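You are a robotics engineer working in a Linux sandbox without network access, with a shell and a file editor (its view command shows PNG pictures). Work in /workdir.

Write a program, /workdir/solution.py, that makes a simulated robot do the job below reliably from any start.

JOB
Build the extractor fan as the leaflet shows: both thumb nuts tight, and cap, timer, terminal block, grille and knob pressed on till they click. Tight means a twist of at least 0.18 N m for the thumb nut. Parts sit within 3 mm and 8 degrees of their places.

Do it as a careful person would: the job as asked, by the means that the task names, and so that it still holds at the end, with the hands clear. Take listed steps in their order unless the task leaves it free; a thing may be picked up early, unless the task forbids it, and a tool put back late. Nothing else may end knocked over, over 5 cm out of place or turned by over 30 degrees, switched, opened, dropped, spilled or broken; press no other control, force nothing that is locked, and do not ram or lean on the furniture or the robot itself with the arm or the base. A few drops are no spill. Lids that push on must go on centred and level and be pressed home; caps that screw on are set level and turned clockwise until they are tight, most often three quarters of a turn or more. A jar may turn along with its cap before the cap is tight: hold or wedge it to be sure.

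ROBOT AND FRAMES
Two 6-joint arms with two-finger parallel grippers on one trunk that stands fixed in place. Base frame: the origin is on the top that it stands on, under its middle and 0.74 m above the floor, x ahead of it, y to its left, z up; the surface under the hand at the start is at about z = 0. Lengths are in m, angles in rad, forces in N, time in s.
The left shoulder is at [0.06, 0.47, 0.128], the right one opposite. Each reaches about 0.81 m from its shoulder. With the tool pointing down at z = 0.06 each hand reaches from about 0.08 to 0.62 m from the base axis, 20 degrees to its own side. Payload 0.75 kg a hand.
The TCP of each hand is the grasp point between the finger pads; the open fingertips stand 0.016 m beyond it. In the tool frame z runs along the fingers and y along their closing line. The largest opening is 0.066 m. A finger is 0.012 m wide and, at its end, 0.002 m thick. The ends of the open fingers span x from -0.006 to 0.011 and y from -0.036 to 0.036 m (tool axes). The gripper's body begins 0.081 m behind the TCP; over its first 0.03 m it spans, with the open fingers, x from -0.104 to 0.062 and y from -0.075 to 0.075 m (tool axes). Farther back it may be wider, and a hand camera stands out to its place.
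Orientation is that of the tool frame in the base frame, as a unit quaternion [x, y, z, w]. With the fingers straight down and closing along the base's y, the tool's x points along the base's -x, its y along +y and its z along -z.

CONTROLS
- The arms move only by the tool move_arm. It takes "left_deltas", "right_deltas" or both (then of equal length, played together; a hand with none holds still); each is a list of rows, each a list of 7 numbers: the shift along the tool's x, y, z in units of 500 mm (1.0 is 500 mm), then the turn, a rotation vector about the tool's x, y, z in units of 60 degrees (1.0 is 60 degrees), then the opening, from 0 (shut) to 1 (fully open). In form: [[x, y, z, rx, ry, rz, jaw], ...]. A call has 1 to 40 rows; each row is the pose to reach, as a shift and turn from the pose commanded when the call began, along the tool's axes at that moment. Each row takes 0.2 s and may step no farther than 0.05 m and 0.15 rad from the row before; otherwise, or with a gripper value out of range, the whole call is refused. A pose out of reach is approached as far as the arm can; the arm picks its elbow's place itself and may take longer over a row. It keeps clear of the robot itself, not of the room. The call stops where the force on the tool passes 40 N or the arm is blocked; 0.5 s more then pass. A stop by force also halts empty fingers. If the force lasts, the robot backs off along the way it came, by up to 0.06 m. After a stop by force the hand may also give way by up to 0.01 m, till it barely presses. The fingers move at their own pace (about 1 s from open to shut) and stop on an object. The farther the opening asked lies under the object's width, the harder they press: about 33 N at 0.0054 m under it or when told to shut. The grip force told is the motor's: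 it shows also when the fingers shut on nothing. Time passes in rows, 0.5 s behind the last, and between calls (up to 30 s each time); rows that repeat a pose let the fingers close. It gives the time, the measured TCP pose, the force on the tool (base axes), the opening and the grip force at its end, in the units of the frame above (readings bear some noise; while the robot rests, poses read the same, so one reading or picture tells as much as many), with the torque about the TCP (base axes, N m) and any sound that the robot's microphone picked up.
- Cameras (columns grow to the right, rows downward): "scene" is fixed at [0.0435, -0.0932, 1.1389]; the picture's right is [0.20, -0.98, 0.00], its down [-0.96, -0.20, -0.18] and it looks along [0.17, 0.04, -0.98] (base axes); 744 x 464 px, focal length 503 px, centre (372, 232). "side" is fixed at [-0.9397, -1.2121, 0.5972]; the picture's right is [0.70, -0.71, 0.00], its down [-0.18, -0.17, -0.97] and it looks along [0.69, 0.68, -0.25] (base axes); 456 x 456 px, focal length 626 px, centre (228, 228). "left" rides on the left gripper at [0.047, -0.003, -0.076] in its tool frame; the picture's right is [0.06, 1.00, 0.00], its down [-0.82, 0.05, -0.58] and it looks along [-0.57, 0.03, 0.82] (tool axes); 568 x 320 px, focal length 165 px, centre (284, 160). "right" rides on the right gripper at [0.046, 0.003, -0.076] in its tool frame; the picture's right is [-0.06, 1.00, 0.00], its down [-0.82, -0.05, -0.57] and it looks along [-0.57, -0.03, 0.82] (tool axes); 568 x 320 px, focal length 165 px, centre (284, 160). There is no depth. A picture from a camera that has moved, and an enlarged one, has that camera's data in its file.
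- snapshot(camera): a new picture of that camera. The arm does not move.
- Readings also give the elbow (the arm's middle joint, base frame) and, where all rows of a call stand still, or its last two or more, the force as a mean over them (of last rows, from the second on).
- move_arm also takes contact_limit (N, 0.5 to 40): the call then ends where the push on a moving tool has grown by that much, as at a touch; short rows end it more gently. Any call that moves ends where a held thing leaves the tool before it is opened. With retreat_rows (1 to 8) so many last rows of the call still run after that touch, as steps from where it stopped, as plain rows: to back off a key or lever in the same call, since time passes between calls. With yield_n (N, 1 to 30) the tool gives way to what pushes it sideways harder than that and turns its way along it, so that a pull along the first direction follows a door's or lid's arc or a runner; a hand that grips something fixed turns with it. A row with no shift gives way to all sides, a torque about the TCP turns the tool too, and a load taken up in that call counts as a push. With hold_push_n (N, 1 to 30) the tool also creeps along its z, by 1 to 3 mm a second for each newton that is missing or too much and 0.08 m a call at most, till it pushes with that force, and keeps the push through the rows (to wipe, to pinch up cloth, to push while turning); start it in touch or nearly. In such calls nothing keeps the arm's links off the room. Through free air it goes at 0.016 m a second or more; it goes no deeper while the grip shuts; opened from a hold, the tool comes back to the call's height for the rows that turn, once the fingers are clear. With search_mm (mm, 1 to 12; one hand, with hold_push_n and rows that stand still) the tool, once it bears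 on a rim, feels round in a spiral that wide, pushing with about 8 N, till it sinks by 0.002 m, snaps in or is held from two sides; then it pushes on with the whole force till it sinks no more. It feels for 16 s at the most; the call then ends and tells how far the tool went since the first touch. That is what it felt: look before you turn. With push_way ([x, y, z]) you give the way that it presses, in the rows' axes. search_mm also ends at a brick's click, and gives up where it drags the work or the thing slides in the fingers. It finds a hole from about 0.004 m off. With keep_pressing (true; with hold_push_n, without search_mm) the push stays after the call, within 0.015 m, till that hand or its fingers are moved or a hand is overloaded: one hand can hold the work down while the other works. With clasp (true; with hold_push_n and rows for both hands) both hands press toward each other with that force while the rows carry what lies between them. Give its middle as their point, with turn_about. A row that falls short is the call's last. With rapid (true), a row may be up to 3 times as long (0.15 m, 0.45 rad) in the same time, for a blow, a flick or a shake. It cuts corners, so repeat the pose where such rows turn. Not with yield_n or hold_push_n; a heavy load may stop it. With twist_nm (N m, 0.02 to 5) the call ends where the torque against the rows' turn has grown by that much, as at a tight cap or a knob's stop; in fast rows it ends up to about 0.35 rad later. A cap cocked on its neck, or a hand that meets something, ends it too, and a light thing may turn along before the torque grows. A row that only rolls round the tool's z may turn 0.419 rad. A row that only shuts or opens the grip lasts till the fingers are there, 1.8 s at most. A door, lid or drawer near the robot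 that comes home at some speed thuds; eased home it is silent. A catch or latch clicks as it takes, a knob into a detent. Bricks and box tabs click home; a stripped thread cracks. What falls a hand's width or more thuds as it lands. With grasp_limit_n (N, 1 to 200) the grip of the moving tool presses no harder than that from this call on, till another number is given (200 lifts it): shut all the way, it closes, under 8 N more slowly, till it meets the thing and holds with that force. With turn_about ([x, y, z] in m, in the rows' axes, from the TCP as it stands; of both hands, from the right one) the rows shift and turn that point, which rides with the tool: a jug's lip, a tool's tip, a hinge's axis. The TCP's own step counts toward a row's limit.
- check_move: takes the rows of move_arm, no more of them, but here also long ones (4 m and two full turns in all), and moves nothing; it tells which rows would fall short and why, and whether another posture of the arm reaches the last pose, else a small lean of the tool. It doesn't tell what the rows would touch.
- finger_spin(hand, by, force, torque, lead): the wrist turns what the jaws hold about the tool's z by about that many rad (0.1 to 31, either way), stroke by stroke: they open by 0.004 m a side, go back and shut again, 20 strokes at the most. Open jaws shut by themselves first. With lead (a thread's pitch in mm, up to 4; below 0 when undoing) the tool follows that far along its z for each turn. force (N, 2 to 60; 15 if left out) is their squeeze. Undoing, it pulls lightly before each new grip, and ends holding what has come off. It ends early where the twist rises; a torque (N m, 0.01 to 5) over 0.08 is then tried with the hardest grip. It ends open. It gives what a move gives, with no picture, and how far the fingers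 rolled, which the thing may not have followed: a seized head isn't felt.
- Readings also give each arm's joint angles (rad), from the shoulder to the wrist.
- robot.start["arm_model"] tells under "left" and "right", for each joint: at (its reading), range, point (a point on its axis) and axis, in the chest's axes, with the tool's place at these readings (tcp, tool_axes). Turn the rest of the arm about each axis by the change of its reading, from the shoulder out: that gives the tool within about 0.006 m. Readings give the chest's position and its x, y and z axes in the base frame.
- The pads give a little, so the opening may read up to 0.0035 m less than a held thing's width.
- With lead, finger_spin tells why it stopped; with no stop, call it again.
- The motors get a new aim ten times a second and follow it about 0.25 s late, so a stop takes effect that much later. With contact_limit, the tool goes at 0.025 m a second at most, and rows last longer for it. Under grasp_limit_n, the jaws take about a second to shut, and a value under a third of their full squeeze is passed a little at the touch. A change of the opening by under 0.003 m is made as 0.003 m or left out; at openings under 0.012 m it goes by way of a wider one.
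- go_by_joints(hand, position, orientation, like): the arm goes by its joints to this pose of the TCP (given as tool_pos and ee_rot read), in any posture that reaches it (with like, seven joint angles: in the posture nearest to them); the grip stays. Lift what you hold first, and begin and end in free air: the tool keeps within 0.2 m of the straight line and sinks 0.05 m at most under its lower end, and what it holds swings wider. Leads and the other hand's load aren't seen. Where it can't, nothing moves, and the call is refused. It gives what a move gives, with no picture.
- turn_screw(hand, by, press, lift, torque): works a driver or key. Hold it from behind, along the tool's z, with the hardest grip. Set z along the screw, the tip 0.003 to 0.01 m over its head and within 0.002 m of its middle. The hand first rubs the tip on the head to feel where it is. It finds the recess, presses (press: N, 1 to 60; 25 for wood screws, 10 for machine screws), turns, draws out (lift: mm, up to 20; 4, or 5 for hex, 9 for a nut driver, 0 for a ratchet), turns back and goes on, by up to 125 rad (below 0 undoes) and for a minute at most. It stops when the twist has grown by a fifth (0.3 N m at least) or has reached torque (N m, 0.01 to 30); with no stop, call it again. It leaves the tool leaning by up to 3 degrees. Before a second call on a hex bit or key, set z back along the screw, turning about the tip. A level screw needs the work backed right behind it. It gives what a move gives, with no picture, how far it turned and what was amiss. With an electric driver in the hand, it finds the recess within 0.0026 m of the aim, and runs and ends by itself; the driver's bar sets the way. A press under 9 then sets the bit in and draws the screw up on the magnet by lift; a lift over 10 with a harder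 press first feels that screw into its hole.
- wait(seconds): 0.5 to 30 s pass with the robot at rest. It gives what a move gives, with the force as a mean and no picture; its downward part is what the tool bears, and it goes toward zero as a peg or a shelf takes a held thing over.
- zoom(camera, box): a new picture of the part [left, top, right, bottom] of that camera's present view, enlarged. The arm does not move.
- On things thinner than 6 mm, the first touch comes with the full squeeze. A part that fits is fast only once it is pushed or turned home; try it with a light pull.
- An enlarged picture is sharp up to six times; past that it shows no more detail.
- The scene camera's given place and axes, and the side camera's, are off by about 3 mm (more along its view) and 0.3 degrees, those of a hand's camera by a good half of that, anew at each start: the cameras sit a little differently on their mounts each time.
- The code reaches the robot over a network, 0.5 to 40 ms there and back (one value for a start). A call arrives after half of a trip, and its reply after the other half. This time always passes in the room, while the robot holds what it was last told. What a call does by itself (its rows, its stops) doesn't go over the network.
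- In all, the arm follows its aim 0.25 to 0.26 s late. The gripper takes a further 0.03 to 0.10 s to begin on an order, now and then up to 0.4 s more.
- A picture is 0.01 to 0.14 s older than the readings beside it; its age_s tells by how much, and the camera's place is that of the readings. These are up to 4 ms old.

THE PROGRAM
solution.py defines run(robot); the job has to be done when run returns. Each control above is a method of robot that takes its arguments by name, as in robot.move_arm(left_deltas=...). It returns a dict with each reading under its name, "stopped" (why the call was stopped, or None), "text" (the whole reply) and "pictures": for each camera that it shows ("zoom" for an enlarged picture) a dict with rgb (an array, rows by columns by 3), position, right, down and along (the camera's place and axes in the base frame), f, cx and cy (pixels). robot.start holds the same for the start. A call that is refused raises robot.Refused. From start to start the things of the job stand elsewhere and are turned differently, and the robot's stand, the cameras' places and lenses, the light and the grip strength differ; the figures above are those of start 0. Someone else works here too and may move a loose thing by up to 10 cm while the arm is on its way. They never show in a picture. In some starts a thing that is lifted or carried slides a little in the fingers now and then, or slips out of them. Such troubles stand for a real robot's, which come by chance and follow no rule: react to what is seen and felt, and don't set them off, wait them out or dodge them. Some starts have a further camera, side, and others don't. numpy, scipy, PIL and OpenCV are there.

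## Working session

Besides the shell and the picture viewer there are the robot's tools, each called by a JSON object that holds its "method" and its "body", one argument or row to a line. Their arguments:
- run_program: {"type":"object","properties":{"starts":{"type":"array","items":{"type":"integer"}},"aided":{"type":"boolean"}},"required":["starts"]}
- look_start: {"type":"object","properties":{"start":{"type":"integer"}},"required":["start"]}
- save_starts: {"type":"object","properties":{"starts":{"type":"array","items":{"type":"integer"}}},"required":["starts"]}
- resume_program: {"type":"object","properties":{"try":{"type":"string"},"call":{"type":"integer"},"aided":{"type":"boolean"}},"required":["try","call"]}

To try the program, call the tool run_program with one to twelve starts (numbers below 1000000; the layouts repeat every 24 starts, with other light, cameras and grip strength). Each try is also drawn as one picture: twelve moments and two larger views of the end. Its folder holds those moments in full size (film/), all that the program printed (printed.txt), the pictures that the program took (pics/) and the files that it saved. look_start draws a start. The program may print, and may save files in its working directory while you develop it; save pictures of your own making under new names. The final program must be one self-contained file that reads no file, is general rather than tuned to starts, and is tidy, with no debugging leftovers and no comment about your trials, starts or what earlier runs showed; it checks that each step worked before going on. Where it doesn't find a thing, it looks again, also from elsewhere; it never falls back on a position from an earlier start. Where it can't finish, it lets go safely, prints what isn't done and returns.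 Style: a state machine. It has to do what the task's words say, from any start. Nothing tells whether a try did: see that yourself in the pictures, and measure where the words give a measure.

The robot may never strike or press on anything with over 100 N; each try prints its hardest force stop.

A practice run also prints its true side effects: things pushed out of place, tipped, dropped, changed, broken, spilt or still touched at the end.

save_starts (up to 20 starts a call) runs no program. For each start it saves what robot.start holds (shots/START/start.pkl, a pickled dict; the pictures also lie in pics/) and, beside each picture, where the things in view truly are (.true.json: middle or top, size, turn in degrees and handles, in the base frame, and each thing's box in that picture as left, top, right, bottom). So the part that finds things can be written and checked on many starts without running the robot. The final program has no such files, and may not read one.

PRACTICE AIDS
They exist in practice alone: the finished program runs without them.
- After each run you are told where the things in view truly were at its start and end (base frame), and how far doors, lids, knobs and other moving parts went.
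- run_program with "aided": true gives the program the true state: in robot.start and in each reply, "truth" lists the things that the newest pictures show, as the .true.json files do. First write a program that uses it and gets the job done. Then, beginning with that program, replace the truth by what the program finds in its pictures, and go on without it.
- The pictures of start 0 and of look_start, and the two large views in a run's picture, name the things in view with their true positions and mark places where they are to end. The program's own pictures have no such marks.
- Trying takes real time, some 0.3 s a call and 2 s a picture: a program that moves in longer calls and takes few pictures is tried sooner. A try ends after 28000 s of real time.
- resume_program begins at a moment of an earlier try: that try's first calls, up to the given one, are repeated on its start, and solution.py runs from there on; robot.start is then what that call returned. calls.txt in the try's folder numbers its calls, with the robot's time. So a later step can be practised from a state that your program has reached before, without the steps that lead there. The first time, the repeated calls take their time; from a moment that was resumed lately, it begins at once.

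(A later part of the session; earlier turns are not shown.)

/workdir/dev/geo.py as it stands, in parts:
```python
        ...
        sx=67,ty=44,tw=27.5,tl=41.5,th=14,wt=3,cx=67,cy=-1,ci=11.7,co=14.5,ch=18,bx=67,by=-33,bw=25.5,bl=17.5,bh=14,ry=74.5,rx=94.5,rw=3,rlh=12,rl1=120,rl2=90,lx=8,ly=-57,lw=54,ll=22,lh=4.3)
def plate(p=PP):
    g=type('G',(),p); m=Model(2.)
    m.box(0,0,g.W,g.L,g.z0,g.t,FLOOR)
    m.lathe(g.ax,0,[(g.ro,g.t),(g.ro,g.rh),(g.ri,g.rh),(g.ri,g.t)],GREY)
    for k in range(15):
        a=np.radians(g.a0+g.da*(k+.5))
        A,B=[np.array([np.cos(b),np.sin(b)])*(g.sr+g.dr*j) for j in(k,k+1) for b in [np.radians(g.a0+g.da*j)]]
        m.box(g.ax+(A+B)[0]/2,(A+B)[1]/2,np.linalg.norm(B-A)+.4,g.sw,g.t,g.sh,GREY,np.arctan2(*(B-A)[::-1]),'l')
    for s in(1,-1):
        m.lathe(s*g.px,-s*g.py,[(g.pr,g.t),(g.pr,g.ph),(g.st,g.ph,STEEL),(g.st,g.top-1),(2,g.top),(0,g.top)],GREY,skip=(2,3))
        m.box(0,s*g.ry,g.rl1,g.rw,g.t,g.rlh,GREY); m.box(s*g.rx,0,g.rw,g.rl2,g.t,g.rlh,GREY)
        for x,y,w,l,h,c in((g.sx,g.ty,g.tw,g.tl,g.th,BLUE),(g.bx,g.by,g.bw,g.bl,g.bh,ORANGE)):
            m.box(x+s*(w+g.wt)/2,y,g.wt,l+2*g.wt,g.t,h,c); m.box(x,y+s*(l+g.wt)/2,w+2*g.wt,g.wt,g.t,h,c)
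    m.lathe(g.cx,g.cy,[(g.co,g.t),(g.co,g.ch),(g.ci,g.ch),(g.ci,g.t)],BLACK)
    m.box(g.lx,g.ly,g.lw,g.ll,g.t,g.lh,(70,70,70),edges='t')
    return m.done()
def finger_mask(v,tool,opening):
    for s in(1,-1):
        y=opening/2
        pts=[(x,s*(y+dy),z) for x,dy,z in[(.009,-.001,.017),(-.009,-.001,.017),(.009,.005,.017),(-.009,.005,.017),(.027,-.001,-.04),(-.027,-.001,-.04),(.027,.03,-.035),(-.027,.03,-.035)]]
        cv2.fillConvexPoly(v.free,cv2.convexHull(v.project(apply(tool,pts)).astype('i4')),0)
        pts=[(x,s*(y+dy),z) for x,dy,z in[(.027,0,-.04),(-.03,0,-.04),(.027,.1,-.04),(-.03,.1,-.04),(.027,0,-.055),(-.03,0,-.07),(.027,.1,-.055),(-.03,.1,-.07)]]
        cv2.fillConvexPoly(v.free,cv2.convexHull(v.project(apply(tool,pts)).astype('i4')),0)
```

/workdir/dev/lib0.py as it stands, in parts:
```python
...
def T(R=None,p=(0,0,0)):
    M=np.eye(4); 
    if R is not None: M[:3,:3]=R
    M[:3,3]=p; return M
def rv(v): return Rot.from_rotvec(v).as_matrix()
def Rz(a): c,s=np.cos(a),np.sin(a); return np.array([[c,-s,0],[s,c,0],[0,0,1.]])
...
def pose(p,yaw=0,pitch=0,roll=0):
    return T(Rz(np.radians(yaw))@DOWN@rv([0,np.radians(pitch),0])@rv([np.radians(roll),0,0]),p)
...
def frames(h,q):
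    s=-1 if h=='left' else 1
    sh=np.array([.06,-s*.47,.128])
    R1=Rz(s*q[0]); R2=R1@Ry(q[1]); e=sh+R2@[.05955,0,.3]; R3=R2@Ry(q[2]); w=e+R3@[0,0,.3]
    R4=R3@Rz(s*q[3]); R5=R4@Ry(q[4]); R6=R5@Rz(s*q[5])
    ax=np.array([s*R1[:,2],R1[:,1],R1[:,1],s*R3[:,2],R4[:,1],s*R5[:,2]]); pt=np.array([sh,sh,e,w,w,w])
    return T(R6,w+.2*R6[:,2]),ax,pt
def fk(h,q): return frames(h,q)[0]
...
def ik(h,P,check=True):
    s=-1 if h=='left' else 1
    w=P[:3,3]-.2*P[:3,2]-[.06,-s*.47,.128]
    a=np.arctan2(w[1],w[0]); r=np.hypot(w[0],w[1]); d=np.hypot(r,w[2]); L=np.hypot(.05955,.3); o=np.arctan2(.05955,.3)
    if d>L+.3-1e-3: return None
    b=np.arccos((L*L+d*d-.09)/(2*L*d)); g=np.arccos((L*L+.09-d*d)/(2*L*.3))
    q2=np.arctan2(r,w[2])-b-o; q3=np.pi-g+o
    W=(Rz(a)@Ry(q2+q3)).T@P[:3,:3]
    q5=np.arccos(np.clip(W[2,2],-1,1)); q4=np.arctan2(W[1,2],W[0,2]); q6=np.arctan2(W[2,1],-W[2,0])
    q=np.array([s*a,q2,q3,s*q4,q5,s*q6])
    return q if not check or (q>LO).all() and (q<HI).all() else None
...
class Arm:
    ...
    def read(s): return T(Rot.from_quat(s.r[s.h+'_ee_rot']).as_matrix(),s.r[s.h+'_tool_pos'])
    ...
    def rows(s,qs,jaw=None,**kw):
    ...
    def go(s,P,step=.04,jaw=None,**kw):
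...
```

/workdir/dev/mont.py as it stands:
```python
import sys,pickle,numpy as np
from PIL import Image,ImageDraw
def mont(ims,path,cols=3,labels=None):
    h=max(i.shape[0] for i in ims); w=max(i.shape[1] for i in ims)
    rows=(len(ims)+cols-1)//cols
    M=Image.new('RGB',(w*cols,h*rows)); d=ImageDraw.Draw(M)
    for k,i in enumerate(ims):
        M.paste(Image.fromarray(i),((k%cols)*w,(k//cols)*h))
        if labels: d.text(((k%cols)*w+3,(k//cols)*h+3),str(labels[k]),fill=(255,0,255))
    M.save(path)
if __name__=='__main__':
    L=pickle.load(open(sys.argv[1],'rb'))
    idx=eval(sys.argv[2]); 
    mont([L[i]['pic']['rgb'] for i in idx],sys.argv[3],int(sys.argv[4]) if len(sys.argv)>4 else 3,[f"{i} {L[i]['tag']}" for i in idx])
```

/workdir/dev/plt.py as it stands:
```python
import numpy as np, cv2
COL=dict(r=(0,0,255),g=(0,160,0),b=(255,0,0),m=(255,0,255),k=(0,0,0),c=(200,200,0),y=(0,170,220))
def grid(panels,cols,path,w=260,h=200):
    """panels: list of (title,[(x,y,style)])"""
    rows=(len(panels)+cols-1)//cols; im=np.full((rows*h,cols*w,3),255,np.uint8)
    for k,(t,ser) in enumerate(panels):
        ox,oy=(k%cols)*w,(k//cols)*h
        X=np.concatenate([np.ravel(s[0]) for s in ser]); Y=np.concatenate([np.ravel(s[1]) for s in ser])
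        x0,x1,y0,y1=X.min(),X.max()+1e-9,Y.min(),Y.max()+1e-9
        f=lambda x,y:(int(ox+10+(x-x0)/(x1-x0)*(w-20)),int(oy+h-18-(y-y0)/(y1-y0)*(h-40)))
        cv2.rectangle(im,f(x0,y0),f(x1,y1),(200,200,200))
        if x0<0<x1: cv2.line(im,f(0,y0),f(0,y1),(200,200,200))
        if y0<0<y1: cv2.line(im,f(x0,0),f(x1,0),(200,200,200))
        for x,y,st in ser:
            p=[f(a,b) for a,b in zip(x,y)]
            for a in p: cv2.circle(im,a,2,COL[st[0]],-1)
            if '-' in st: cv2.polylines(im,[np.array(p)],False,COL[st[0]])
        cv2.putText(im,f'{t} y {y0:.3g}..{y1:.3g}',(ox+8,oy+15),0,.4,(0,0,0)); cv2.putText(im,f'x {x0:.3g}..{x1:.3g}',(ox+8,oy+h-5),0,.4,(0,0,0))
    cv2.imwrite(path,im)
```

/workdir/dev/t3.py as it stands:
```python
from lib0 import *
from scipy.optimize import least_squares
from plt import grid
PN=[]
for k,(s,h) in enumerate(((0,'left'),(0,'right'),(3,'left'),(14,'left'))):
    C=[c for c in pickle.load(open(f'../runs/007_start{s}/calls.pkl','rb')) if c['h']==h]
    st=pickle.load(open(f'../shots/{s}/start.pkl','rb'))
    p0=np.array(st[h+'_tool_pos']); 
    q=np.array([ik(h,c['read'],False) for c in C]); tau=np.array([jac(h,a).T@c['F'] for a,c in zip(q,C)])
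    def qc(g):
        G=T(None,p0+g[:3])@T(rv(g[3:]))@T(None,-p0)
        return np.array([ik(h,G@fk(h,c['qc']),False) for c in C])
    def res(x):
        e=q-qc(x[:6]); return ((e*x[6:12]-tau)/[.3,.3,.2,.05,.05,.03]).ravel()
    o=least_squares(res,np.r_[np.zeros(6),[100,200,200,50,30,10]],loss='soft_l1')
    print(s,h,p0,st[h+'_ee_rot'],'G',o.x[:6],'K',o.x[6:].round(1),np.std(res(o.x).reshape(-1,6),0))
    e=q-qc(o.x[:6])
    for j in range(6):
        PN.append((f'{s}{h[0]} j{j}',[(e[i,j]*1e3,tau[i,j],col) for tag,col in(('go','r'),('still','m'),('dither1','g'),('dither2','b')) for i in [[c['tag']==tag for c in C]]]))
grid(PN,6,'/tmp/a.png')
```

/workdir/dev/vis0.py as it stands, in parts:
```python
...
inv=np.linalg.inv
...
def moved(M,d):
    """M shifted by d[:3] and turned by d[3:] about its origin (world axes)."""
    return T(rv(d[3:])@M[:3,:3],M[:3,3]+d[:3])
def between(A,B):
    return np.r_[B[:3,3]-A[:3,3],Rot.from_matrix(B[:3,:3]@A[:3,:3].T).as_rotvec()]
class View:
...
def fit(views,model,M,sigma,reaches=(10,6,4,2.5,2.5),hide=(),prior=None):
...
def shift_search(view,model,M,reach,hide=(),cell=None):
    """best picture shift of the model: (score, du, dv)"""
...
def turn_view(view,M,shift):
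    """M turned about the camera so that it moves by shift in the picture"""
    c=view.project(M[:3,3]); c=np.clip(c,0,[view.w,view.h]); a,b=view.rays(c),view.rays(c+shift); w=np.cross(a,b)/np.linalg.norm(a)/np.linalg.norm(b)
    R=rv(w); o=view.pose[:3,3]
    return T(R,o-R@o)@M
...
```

View /tmp/a.png

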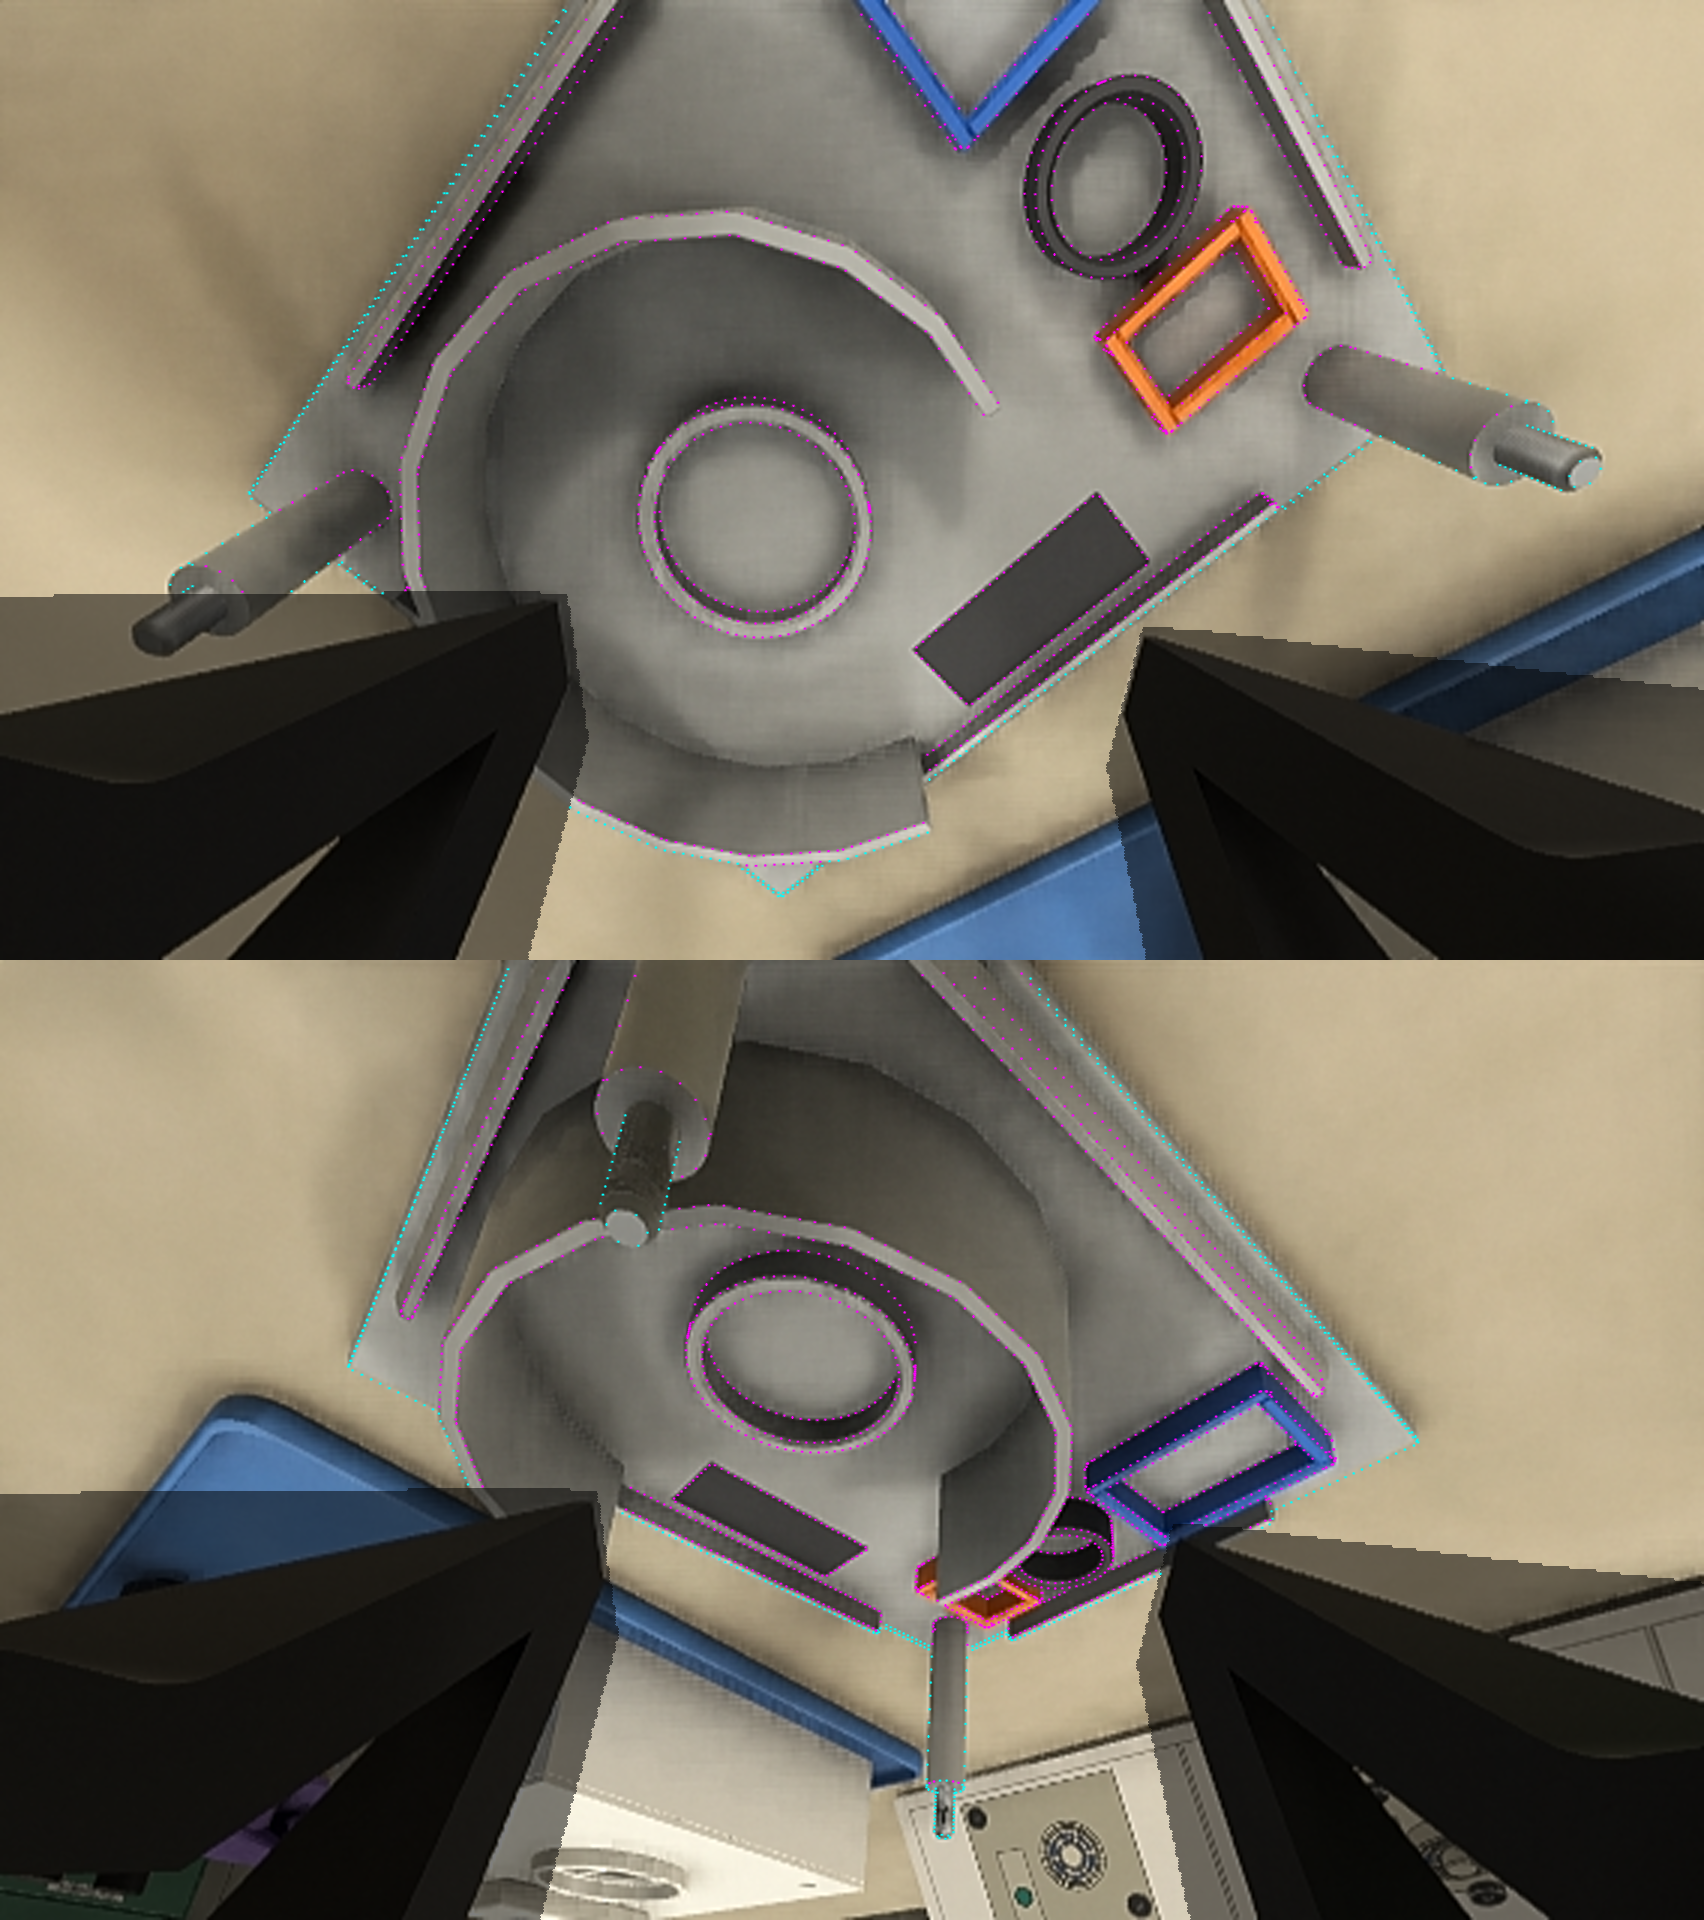

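```bash
cd /workdir/dev; sed -i "s/loss='soft_l1')/loss='soft_l1',x_scale=np.r_[[.003]*6,[30]*6],bounds=(np.r_[[-.03]*6,[1]*6],np.r_[[.03]*6,[2000]*6]))/" t3.py; sed -i 's/if d>L+.3-1e-3: return None/if d>L+.3-1e-3:\n        if check: return None\n        d=L+.3-1e-3/' lib0.py; python3 t3.py
```

```text
0 left [0.3969 0.4232 0.2573] [0.0, 1.0, 0.001, -0.006] G [-0.002  -0.007   0.0027 -0.0015 -0.0164 -0.0173] K [  1.    5.9 169.3  25.5   1.    1.5] [ 1.1997  2.3778  9.8867  2.6451 34.1242  0.8418]
0 right [ 0.3958 -0.4692  0.2034] [-0.002, 1.0, 0.001, -0.006] G [ 0.0003 -0.001   0.0037 -0.03   -0.0078 -0.0052] K [ 61.3   1.  209.2   3.8   1.    2.7] [ 1.2325  4.332  12.0621  2.2994 44.2656  0.8025]
3 left [0.3229 0.4258 0.2933] [-0.001, 1.0, 0.002, -0.005] G [-0.0036  0.0035  0.0071 -0.0119 -0.0191  0.0033] K [ 15.9   5.8 186.1  15.3 106.9   1.1] [ 1.0514  2.7769 10.8129  2.6402 35.4879  0.8452]
14 left [0.3849 0.4351 0.2523] [0.0, 1.0, 0.0, -0.007] G [-0.0008  0.0005  0.0059 -0.0171 -0.03   -0.0004] K [  7.2   6.9 162.7  16.6   1.    1. ] [ 1.1624  3.2502 14.1937  2.8178 37.8114  0.965 ]
```

View /tmp/a.png

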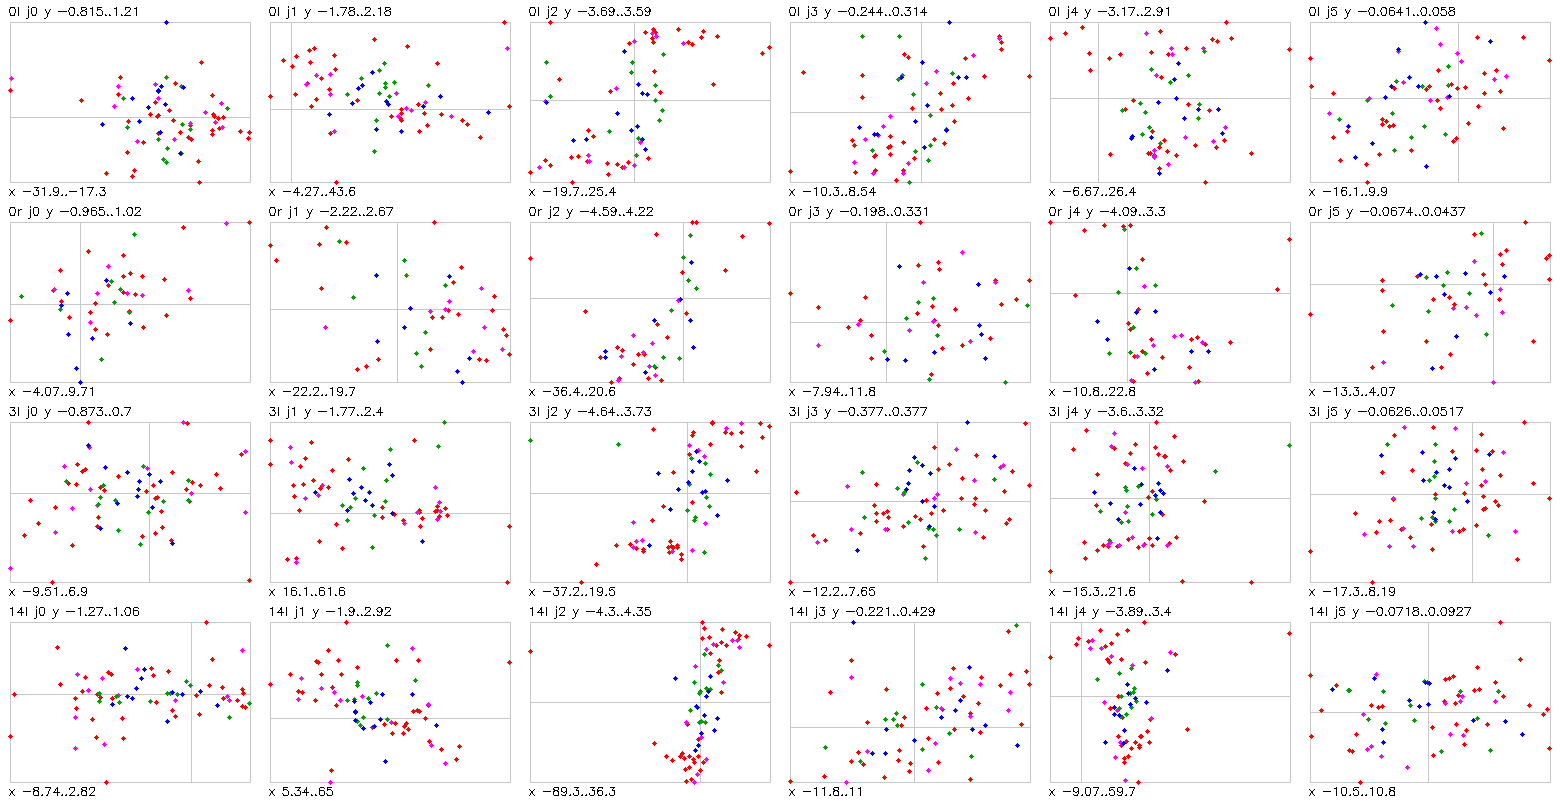

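```bash
cd /workdir/dev; cat t1.py; python3 -c "
import pickle
P,d=pickle.load(open('/tmp/plateba2.pkl','rb')); print({k:round(float(v),2) for k,v in P.items()})
s=pickle.load(open('../shots/0/start.pkl','rb')); print(s.keys())
import json,glob
print(open(glob.glob('../shots/0/pics/*scene*.true.json')[0]).read()[:1500])"
```

```text
from geo import *
import pickle,time
from mont import mont
m=plate(); ims=[]; out=[]
for s in (0,3,5):
  L=pickle.load(open(f'../runs/005_start{s}/log.pkl','rb'))
  for l in L:
    if l['tag'] not in('scene fan back plate','platez'): continue
    t=[t for t in l['truth'] if t['name']=='fan back plate'][0]
    M0=T(Rz(np.radians(t['yaw'])),[*t['centre'][:2],0]); v=View(l['pic'])
    if l['cam']!='scene': finger_mask(v,l['read'],l['opening'])
    t0=time.time()
    best=max(((*shift_search(v,m,M,40),M) for M in [moved(M0,np.array([0,0,dz,0,0,a])) for a in(-.05,0,.05) for dz in(-.01,0,.01)]),key=lambda x:x[0])
    M=turn_view(v,best[2],best[1]); t1=time.time()
    M,sc,C,obs=fit([v],m,M,[.02]*3+([.1]*3 if l['cam']!='scene' else [.005,.005,.1]),reaches=(10,10,6,6,4,2.5,2.5))
    print(s,l['tag'],round(best[0],2),best[1],round(sc,2),between(M0,M)*[1e3,1e3,1e3,57.3,57.3,57.3],'%.2f %.2f'%(t1-t0,time.time()-t1))
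    ims.append(draw(v,m,M,scale=1.5)[:480]); out.append((v,M,l['cam']))
pickle.dump(out,open('/tmp/platefits.pkl','wb'))
mont(ims[1:9],'/tmp/a.png',2)
{'t': 4.0, 'ax': -24.0, 'ri': 21.37, 'ro': 24.74, 'rh': 11.09, 'sr': 52.44, 'dr': 1.0, 'sw': 2.9, 'sh': 42.56, 'a0': -9.96, 'da': 18.0, 'px': 82.0, 'py': 61.97, 'pr': 5.87, 'ph': 62.15, 'st': 2.93, 'sx': 66.0, 'ty': 42.99, 'tw': 26.7, 'tl': 40.69, 'th': 12.0, 'wt': 3.1, 'cx': 66.0, 'cy': -2.0, 'ci': 11.41, 'co': 14.28, 'ch': 14.25, 'bx': 66.0, 'by': -32.99, 'bw': 24.68, 'bl': 16.76, 'bh': 12.22, 'ry': 73.3, 'rx': 93.3, 'rw': 2.18, 'rlh': 11.34, 'rl1': 119.88, 'rl2': 89.75, 'lx': 6.98, 'ly': -57.96, 'lw': 53.32, 'll': 21.35, 'lh': 4.2, 'W': 198.34, 'L': 158.64, 'z0': 2.51, 'top': 78.26}
dict_keys(['stopped', 'text', 't', 'left_tool_pos', 'left_ee_rot', 'left_contact_force', 'left_torque', 'left_opening', 'left_finger_force', 'left_joint angles', 'left_elbow', 'right_tool_pos', 'right_ee_rot', 'right_contact_force', 'right_torque', 'right_opening', 'right_finger_force', 'right_joint angles', 'right_elbow', 'chest position', 'chest axes', 'pictures', 'arm_model'])
{"time_s": 0.0, "things": [{"name": "fan back plate", "centre": [0.322, 0.075, 0.04], "size": [0.2, 0.16, 0.08], "yaw": 5.0, "tilt": 0, "foot_top_z": [0.0, 0.08], "box": [285, 148, 364, 238]}, {"name": "fan motor", "centre": [0.426, 0.293, 0.03], "size": [0.042, 0.042, 0.051], "yaw": 31.0, "tilt": 0, "foot_top_z": [0.004, 0.055], "box": [234, 121, 254, 141]}, {"name": "impeller", "centre": [0.403, 0.413, 0.014], "size": [0.092, 0.092, 0.019], "yaw": -90.0, "tilt": 0, "foot_top_z": [0.004, 0.023], "box": [172, 112, 213, 151]}, {"name": "capacitor", "centre": [0.168, 0.257, 0.019], "size": [0.022, 0.022, 0.038], "yaw": 132.0, "tilt": 0, "foot_top_z": [0.0, 0.038], "box":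 [224, 233, 238, 245]}, {"name": "fan hood", "centre": [0.396, -0.184, 0.047], "size": [0.2, 0.16, 0.085], "yaw": -95.0, "tilt": 0, "foot_top_z": [0.004, 0.089], "box": [389, 132, 496, 228]}, {"name": "filter pad", "centre": [0.249, -0.237, 0.013], "size": [0.058, 0.058, 0.017], "yaw": -95.0, "tilt": 0, "foot_top_z": [0.004, 0.021], "box": [438, 235, 465, 262]}, {"name": "spinner cap", "centre": [0.33, 0.251, 0.011], "size": [0.02, 0.02, 0.014], "yaw": 60.0, "tilt": 0, "foot_top_z": [0.004, 0.018], "box": [247, 169, 256, 178]}, {"name": "timer module", "centre": [0.315, 0.317, 0.017], "size": [0.026, 0.04, 0.032], "yaw": -70.0, "tilt": 90, "foot_top_z": [0.004, 0.03], "box": [211, 164, 232, 182]}, {"name": "terminal block", "centre": [0.258, 0.25, 0.012], "size": [0.024, 0.016, 0.028], "yaw": -20.0, "tilt": 90, 
```

```bash
cd /workdir/dev; python3 - <<'EOF'
s=open('geo.py').read()
a=s.index('PP=dict'); b=s.index('def plate')
s=s[:a]+"""PP={'t':6,'ax':-24,'ri':21.37,'ro':24.74,'rh':13.09,'sr':52.44,'dr':1.0,'sw':2.9,'sh':44.56,'a0':-10,'da':18,'px':82,'py':62,'pr':5.87,'ph':64.1,'st':2.93,'sx':66,'ty':43,'tw':26.7,'tl':40.7,'th':14,'wt':3.1,'cx':66,'cy':-2,'ci':11.41,'co':14.28,'ch':16.25,'bx':66,'by':-33,'bw':24.7,'bl':16.75,'bh':14.2,'ry':73.3,'rx':93.3,'rw':2.18,'rlh':13.34,'rl1':119.9,'rl2':89.8,'lx':7,'ly':-58,'lw':53.3,'ll':21.35,'lh':6.4,'W':198.34,'L':158.64,'z0':4.5,'top':80.2}
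"""+s[b:]
open('geo.py','w').write(s)
EOF
cat > t4.py <<'EOF'
from geo import *
import pickle,time,sys
m=plate()
for s in map(int,sys.argv[1:]):
  L=pickle.load(open(f'../runs/007_start{s}/log.pkl','rb')); out=[]
  t=[t for t in L[0]['truth'] if t['name']=='fan back plate'][0]
  M0=T(Rz(np.radians(t['yaw'])),[*t['centre'][:2],0]); last={}
  for l,l2 in zip(L[1::2],L[2::2]):
    v=View(l['pic']); v2=View(l2['pic'])
    for x in(v,v2): finger_mask(x,l['read'],l['opening'])
    res=[]
    for M1 in [M0]+([moved(M0,last[l['cam']])] if l['cam'] in last else []):
        best=max(((*shift_search(v,m,M,24),M) for M in [moved(M1,np.array([0,0,dz,0,0,a])) for a in(-.05,0,.05) for dz in(-.01,0,.01)]),key=lambda x:x[0])
        M=turn_view(v,best[2],best[1])
        M,sc,C,obs=fit([v],m,M,[.02]*3+[.1]*3,reaches=(8,6,4,2.5))
        M,sc,C,obs=fit([v,v2],m,M,[.02]*3+[.1]*3,reaches=(6,4,2.5,2.5))
        res.append((sc,M,C))
    sc,M,C=max(res,key=lambda x:x[0])
    if sc>.4: last[l['cam']]=between(M0,M)
    print(s,l['cam'],round(sc,2),(between(M0,M)*[1e3,1e3,1e3,57.3,57.3,57.3]).round(1))
    out.append(dict(h=l['cam'],M=M,sc=sc,C=C,cam=v.told,read=l['read'],qc=l['qc'],M0=M0))
  pickle.dump(out,open(f'/tmp/cal{s}.pkl','wb'))
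EOF
export OMP_NUM_THREADS=1 OPENBLAS_NUM_THREADS=1; time (python3 t4.py 0 3 > /tmp/o1 & python3 t4.py 6 14 > /tmp/o2; wait); awk 'NR%3==0' /tmp/o1; awk '$3<.4' /tmp/o1 /tmp/o2 | wc -l
```

```text
0 left 0.62 [ 1.1  4.6 -3.5  2.   0.3 -3. ]
0 left 0.6 [ 9.1 12.5  0.7  2.4 -0.1 -2.3]
0 left 0.55 [-5.4 13.4 -3.9  2.2  0.6 -2.8]
0 left 0.59 [ 8.9  9.8  3.6  2.4  0.2 -2.2]
0 left 0.57 [ 2.6  9.  -1.9  1.8  0.7 -2.9]
0 left 0.59 [ 3.8  7.2 -0.4  1.1  0.9 -3. ]
0 left 0.6 [-0.4 10.4 -2.6  2.   0.5 -2.9]
0 left 0.59 [ 6.   7.9 -0.9  2.4 -0.1 -2.7]
0 left 0.59 [-7.  10.8 -5.9  1.9  0.8 -2.9]
0 left 0.61 [ 5.2  7.4 -1.8  1.4 -0.3 -3.2]
0 left 0.57 [ 3.3 13.5  0.1  1.7  0.8 -2.6]
0 left 0.62 [-0.6  5.7 -2.1  1.5  0.7 -3.2]
0 right 0.39 [-17.    5.2  -1.1   2.3   3.9   2.2]
0 right 0.43 [-9.9  2.6 -0.5  1.8  3.   1.2]
0 right 0.41 [-13.8   2.3   1.8   1.9   3.3   2.5]
0 right 0.42 [-8.9  2.3 -2.2  1.7  2.6  0.9]
0 right 0.46 [-10.1   2.1  -2.5   1.5   3.4   1.6]
0 right 0.44 [-14.7  -4.2 -10.    0.4   3.9   0.6]
0 right 0.39 [-13.7   3.2  -3.9   1.5   3.5   1.2]
0 right 0.42 [-8.3  2.8  4.8  2.4  2.4  0.4]
3 left 0.56 [-5.9 -9.2  6.  -3.   1.9  3.5]
3 left 0.51 [ -6.5 -16.8   8.   -2.8   1.4   2.9]
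3 left 0.54 [-11.1  -8.5   0.9  -2.9   1.9   3.3]
3 left 0.52 [  2.5 -14.7  10.7  -2.9   0.9   3.7]
3 left 0.51 [ -7.2 -13.4   6.2  -2.9   1.7   3.2]
3 left 0.45 [ -1.1 -20.   10.9  -3.3   0.9   2.7]
3 left 0.52 [-10.5 -11.8   4.1  -2.9   2.    3.1]
3 left 0.44 [-15.6 -10.3  -2.4  -2.7   2.6   2.2]
3 left 0.51 [ -3.9 -13.9   8.9  -3.3   1.5   3.2]
3 left 0.55 [ -7.6 -11.3   3.1  -3.    1.5   3.1]
3 left 0.56 [-14.1  -9.3  -1.4  -2.8   2.4   2.9]
3 left 0.51 [-10.8 -13.8  -1.3  -3.    1.7   1.5]
3 right 0.51 [-17.8  16.   19.4   4.7   6.4  -2.9]
3 right 0.45 [-21.   -0.5  -7.4   3.4   7.7  -3.7]
3 right 0.49 [-19.1  11.3   9.8   4.1   6.6  -2.4]
3 right 0.49 [-27.2   3.2  -0.2   3.3   7.9  -3.6]
3 right 0.53 [-18.1   4.2   4.5   3.6   7.   -3. ]
3 right 0.49 [-7.1 20.3 32.8  5.5  6.  -3.6]
3 right 0.48 [-13.5  15.2  18.4   4.7   6.4  -3.6]
3 right 0.5 [-14.8  15.9  23.5   5.    7.3  -3.6]
3
real	3m17.721s
user	5m46.264s
sys	0m37.281s
```

```bash
cd /workdir/dev; cat > t5.py <<'EOF'
from geo import *
from lib0 import *
from scipy.optimize import least_squares
def grav(h,q):
    M,ax,pt=frames(h,q); sh,e,w=pt[0],pt[2],pt[3]; z=M[:3,2]
    ms=[(.8,(sh+e)/2,1),(.75,(e+w)/2,3),(.9,w+.07*z+.01*M[:3,0],5)]
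    return np.array([sum(np.cross(p-pt[j],[0,0,-9.81*m])@ax[j] for m,p,k in ms if j<=k) for j in range(6)])
for s in(0,3,6,14):
  D0=pickle.load(open(f'/tmp/cal{s}.pkl','rb'))
  for h in('left','right'):
    D=[d for d in D0 if d['h']==h and d['sc']>.36]
    for d in D: d['q']=ik(h,d['read'],False); d['g']=grav(h,d['q']); d['mount']=inv(d['read'])@d['cam']
    for name,use in(('joint+cam',[0,1,2]),('+sag',[0,1,2,3]),('+base',[0,1,2,3,4]),('+gain',[0,1,2,3,4,5])):
        sg=np.r_[[.05]*6,[.003]*3+[.006]*3,[.0005,.0005,.002,1e-4,1e-4,.006],[.01]*6,[.01]*3+[.03]*3,[.02]*6]*np.repeat([k in use for k in range(6)],6)
        def res(y,pr=1):
            x=y*sg; r=[]
            for d in D:
                q=d['q']+x[:6]+x[18:24]*d['g']+x[30:36]*(d['q']-[0,0,1.5,0,1.5,0]); sh=frames(h,q)[2][0]
                B=T(None,sh+x[24:27])@T(rv(x[27:30]))@T(None,-sh)
                cam=B@fk(h,q)@d['mount']@T(rv(x[9:12]),x[6:9])
                Mp=d['cam']@inv(cam)@moved(d['M0'],x[12:18])
                r.append(between(Mp,d['M'])/[.0005,.0005,.0005,.003,.003,.003])
            return np.r_[np.ravel(r),y] if pr else np.array(r)*[.5,.5,.5,.172,.172,.172]
        o=least_squares(res,np.zeros(36),loss='soft_l1',max_nfev=12); x=o.x*sg
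        print(s,h,name.ljust(9),'rms',np.sqrt((res(o.x,0)**2).mean(0)).round(2),'dq',np.degrees(x[:6]).round(1))
        if name in('+sag','+gain'): print('      cam',(x[6:12]*[1e3,1e3,1e3,57,57,57]).round(1),'plate',(x[12:18]*[1e3,1e3,1e3,57,57,57]).round(1),'sag',(x[18:24]*1e3).round(1),'base',(x[24:30]*[1e3,1e3,1e3,57,57,57]).round(1),'gain',(x[30:]*100).round(1))
EOF
export OMP_NUM_THREADS=1 OPENBLAS_NUM_THREADS=1; time python3 t5.py
```

```text
0 left joint+cam rms [0.54 0.57 0.89 0.15 0.16 0.05] dq [ 0.4 -0.6  0.7  0.7 -1.9  3. ]
0 left +sag      rms [0.72 0.7  0.44 0.21 0.21 0.08] dq [ 0.4 -1.1  0.3  0.7 -1.7  3.1]
      cam [-0.1 -0.6 -0.3  0.   0.  -0. ] plate [ 0.  -0.   0.2  0.   0.  -0. ] sag [0.  1.2 1.  0.2 0.2 0. ] base [0. 0. 0. 0. 0. 0.] gain [0. 0. 0. 0. 0. 0.]
0 left +base     rms [0.29 0.28 0.22 0.14 0.13 0.06] dq [ 0.1 -0.3  0.   0.7 -1.9  2.8]
0 left +gain     rms [0.19 0.15 0.21 0.13 0.1  0.05] dq [-0.1 -0.1  0.1  0.7 -1.8  2.8]
      cam [ 0.2 -0.6 -1.1 -0.1  0.  -0. ] plate [ 0. -0.  0.  0.  0. -0.] sag [0.  0.6 0.7 0.6 0.5 0. ] base [-4.   0.9 -0.5 -0.3 -0.4  0. ] gain [ 0.4 -0.  -0.1 -0.4 -0.3  0. ]
0 right joint+cam rms [0.42 0.61 0.59 0.31 0.17 0.09] dq [ 1.2  0.8 -1.1 -3.7  0.5  2.4]
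0 right +sag      rms [0.41 0.62 0.49 0.26 0.22 0.08] dq [ 1.3  1.5 -1.1 -3.8  0.6  2.5]
      cam [ 1.1  0.6 -1.4 -0.1 -0.1 -0. ] plate [-0.  -0.1 -0.7  0.  -0.   0.1] sag [ 0.  -1.2 -1.  -0.7  1.4 -0. ] base [0. 0. 0. 0. 0. 0.] gain [0. 0. 0. 0. 0. 0.]
0 right +base     rms [0.18 0.31 0.36 0.19 0.16 0.07] dq [ 0.6  0.4  0.2 -3.7  0.3  2.2]
0 right +gain     rms [0.18 0.3  0.36 0.19 0.16 0.07] dq [ 0.6  0.6 -0.2 -3.7  0.4  2.2]
      cam [ 1.2  0.2 -1.5 -0.2 -0.1 -0. ] plate [ 0.  -0.  -0.1  0.  -0.   0. ] sag [ 0.  -1.2 -0.6  0.2  1.   0.3] base [-2.   4.5  1.3 -0.1  0.   0.2] gain [ 0.2  0.6  0.   0.2 -0.1  0. ]
3 left joint+cam rms [0.38 0.54 0.65 0.19 0.13 0.09] dq [ 0.7  0.8 -0.9 -3.1  1.7 -1.4]
3 left +sag      rms [0.51 0.93 0.42 0.2  0.16 0.11] dq [ 0.7  1.5 -0.8 -3.1  1.7 -1.8]
      cam [ 0.2 -0.5  1.3  0.  -0.   0. ] plate [-0.1  0.1 -0.1 -0.  -0.   0.3] sag [-0.  -1.3 -1.6 -3.7 -1.2  0.1] base [0. 0. 0. 0. 0. 0.] gain [0. 0. 0. 0. 0. 0.]
3 left +base     rms [0.17 0.22 0.35 0.13 0.13 0.09] dq [ 1.   0.3 -0.1 -2.9  1.9 -1.4]
3 left +gain     rms [0.68 0.51 0.48 0.13 0.16 0.15] dq [ 0.7  0.4  0.1 -2.8  1.  -1.8]
      cam [ 0.2 -0.  -0.   0.  -0.   0. ] plate [-0.  0. -0. -0. -0.  0.] sag [ 0.   0.1  0.2 -0.3 -0.1  0. ] base [ 3.8 -1.5  1.2  0.2 -0.3 -0.2] gain [-0.  -0.1 -0.2  0.2  0.2  0. ]
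3 right joint+cam rms [0.76 0.75 0.93 0.2  0.16 0.08] dq [ 2.5  1.7 -1.2 -7.9  0.7 -2. ]
3 right +sag      rms [0.98 0.69 0.96 0.48 0.18 0.08] dq [ 2.6  1.2 -0.5 -7.9  0.4 -1.5]
      cam [-0.8  0.2 -0.   0.  -0.1 -0.1] plate [-0.  -0.  -0.1  0.   0.   0. ] sag [ 0.  -0.1 -1.1 -0.2  0.2  0. ] base [0. 0. 0. 0. 0. 0.] gain [0. 0. 0. 0. 0. 0.]
3 right +base     rms [0.29 0.43 0.2  0.13 0.12 0.13] dq [ 1.4  0.5 -0.5 -7.3  0.9 -2.3]
3 right +gain     rms [0.65 0.6  0.97 0.14 0.15 0.26] dq [ 1.3  0.4 -0.  -6.5  0.5 -2. ]
      cam [-0.8  0.  -0.1 -0.  -0.  -0.1] plate [-0. -0. -0.  0.  0. -0.] sag [ 0.   0.6 -0.1 -0.1 -0.   0. ] base [ 1.   3.6  1.  -0.7 -1.3  0.5] gain [ 0.3 -0.1  0.1  0.   0.1 -0. ]
6 left joint+cam rms [0.3  0.23 0.55 0.15 0.22 0.06] dq [ 1.2  0.4 -0.5 -3.1 -0.2 -2.6]
6 left +sag      rms [0.52 0.29 0.44 0.16 0.22 0.09] dq [ 1.1  0.9 -0.4 -3.  -0.2 -2.4]
      cam [-0.2 -1.  -0.1  0.1 -0.   0. ] plate [ 0.   0.1  0.  -0.  -0.  -0.2] sag [ 0.  -1.1 -0.8 -1.2 -0.4 -0. ] base [0. 0. 0. 0. 0. 0.] gain [0. 0. 0. 0. 0. 0.]
6 left +base     rms [0.14 0.16 0.25 0.14 0.2  0.06] dq [ 0.5 -0.4 -0.1 -3.3 -0.  -2.6]
6 left +gain     rms [0.15 0.15 0.25 0.14 0.2  0.06] dq [ 0.5 -0.2 -0.1 -3.3 -0.2 -2.6]
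      cam [-0.1 -0.8 -0.5  0.1 -0.   0. ] plate [ 0.   0.   0.1 -0.  -0.  -0. ] sag [ 0.  -0.6 -0.8  0.  -0.3  0.6] base [-2.  -4.4 -1.5  0.2  0.5 -0.2] gain [-0.   0.2 -0.1  0.2  0.1 -0. ]
6 right joint+cam rms [0.87 1.03 0.56 0.58 0.3  0.16] dq [-0.7  0.2  0.2 -0.5  2.3 -0.5]
6 right +sag      rms [0.42 0.75 0.46 0.18 0.12 0.13] dq [-0.6  1.7 -1.1 -0.6  3.  -0.1]
      cam [ 0.3  2.9 -1.6  0.2  0.1  0. ] plate [-0.2 -0.2 -1.6  0.  -0.  -0.5] sag [-0.  -1.2  0.1 -2.3  1.4 -0.1] base [0. 0. 0. 0. 0. 0.] gain [0. 0. 0. 0. 0. 0.]
6 right +base     rms [0.91 1.04 0.62 0.54 0.26 0.15] dq [-0.4  0.   0.6 -0.5  1.9 -0.4]
6 right +gain     rms [0.25 0.37 0.22 0.1  0.09 0.09] dq [ 0.3  1.  -0.5 -0.4  2.8  0.5]
      cam [ 0.7  2.2 -0.6  0.2  0.   0. ] plate [-0.   0.  -0.1  0.  -0.  -0.1] sag [ 0.  -1.7  1.5 -1.8 -1.1 -1.7] base [11.3 -2.4  2.4 -0.2 -0.2  0.1] gain [-0.1  0.5 -0.   0.1  0.  -0.1]
14 left joint+cam rms [0.34 0.34 0.56 0.2  0.25 0.07] dq [-1.5 -0.8  0.5  4.2 -0.3  0.6]
14 left +sag      rms [0.63 0.32 0.26 0.21 0.25 0.07] dq [-1.4 -1.6  0.8  4.2 -0.5  0.4]
      cam [ 1.5 -0.2 -2.2 -0.  -0.  -0. ] plate [ 0.  -0.2  0.4  0.  -0.   0.4] sag [0.  1.4 0.7 3.8 1.6 0.1] base [0. 0. 0. 0. 0. 0.] gain [0. 0. 0. 0. 0. 0.]
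14 left +base     rms [0.33 0.31 0.23 0.18 0.26 0.05] dq [-0.6 -0.4  0.1  4.1 -0.4  0.6]
14 left +gain     rms [0.26 0.21 0.25 0.18 0.26 0.05] dq [-0.7 -0.4  0.1  4.1 -0.3  0.6]
      cam [ 1.2 -0.5 -1.   0.   0.   0. ] plate [-0. -0. -0.  0. -0.  0.] sag [ 0.   0.2  0.5  0.5  0.3 -0. ] base [ 2.5  4.9  0.8 -0.3  0.   0.3] gain [ 0.3  0.1 -0.  -0.3 -0.3  0. ]
14 right joint+cam rms [0.18 0.26 0.33 0.07 0.12 0.07] dq [ 0.9  0.1  0.  -0.6 -2.1 -3. ]
14 right +sag      rms [0.84 1.11 0.53 0.21 0.25 0.13] dq [ 1.  -0.8  0.5 -0.6 -2.1 -1.9]
      cam [-0.4  0.7  0.4 -0.   0.  -0. ] plate [ 0.   0.   0.2 -0.   0.   0.1] sag [-0.   0.8  1.1  0.6  0.3 -0. ] base [0. 0. 0. 0. 0. 0.] gain [0. 0. 0. 0. 0. 0.]
14 right +base     rms [1.37 1.49 0.5  0.27 0.21 0.17] dq [ 0.8 -0.  -0.3 -0.6 -1.3 -1.7]
14 right +gain     rms [1.33 1.42 0.5  0.26 0.22 0.16] dq [ 0.7 -0.  -0.3 -0.5 -1.2 -1.6]
      cam [-0.1  0.1  0.2 -0.   0.  -0. ] plate [-0.   0.   0.1 -0.   0.  -0. ] sag [ 0.   0.2 -0.8  0.1  0.1 -0. ] base [ 0.1 -0.7 -1.5 -0.1 -0.2  0.2] gain [ 0.3  0.   0.1 -0.  -0.1  0. ]
real	1m23.548s
user	1m23.407s
sys	0m0.103s
```

```bash
cd /workdir; cat > dev/e3.py <<'EOF'
CALLS=[]
def rec(A,tag):
    CALLS.append(dict(h=A.h,tag=tag,qc=A.qc.copy(),q=A.q(),read=A.read(),F=np.r_[A.r[A.h+'_contact_force'],A.r[A.h+'_torque']],t=A.r['t']))
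def run(robot):
    try: main(robot)
    finally: pickle.dump(CALLS,open('calls.pkl','wb'))
def main(robot):
    A=Arm(robot,'left')
    A.go(pose([.3,.25,.25],-30)); A.go(pose([.32,.1,.15],-50)); q=A.qc.copy(); rec(A,'go')
    amp=np.array([.015,.03,-.02,.015,.015,.015])
    for k in list(range(0,11))+list(range(9,-11,-1))+list(range(-9,11)):
        A.rows([q+amp*k/10]); rec(A,'step')
    for k in range(8):
        A.r=robot.wait(seconds=.5 if k<4 else 3); rec(A,'wait')
    A.rows([q-amp]); rec(A,'jump')
    for k in range(6): A.rows([q-amp]); rec(A,'same')
    A.rows([q+amp]); rec(A,'jump')
    for k in range(4):
        time.sleep(1); A.r=robot.wait(seconds=.5); rec(A,'sleep')
    print(A.r['text'])
EOF
cat dev/lib0.py dev/e3.py > solution.py
```

```text
(no output)
```

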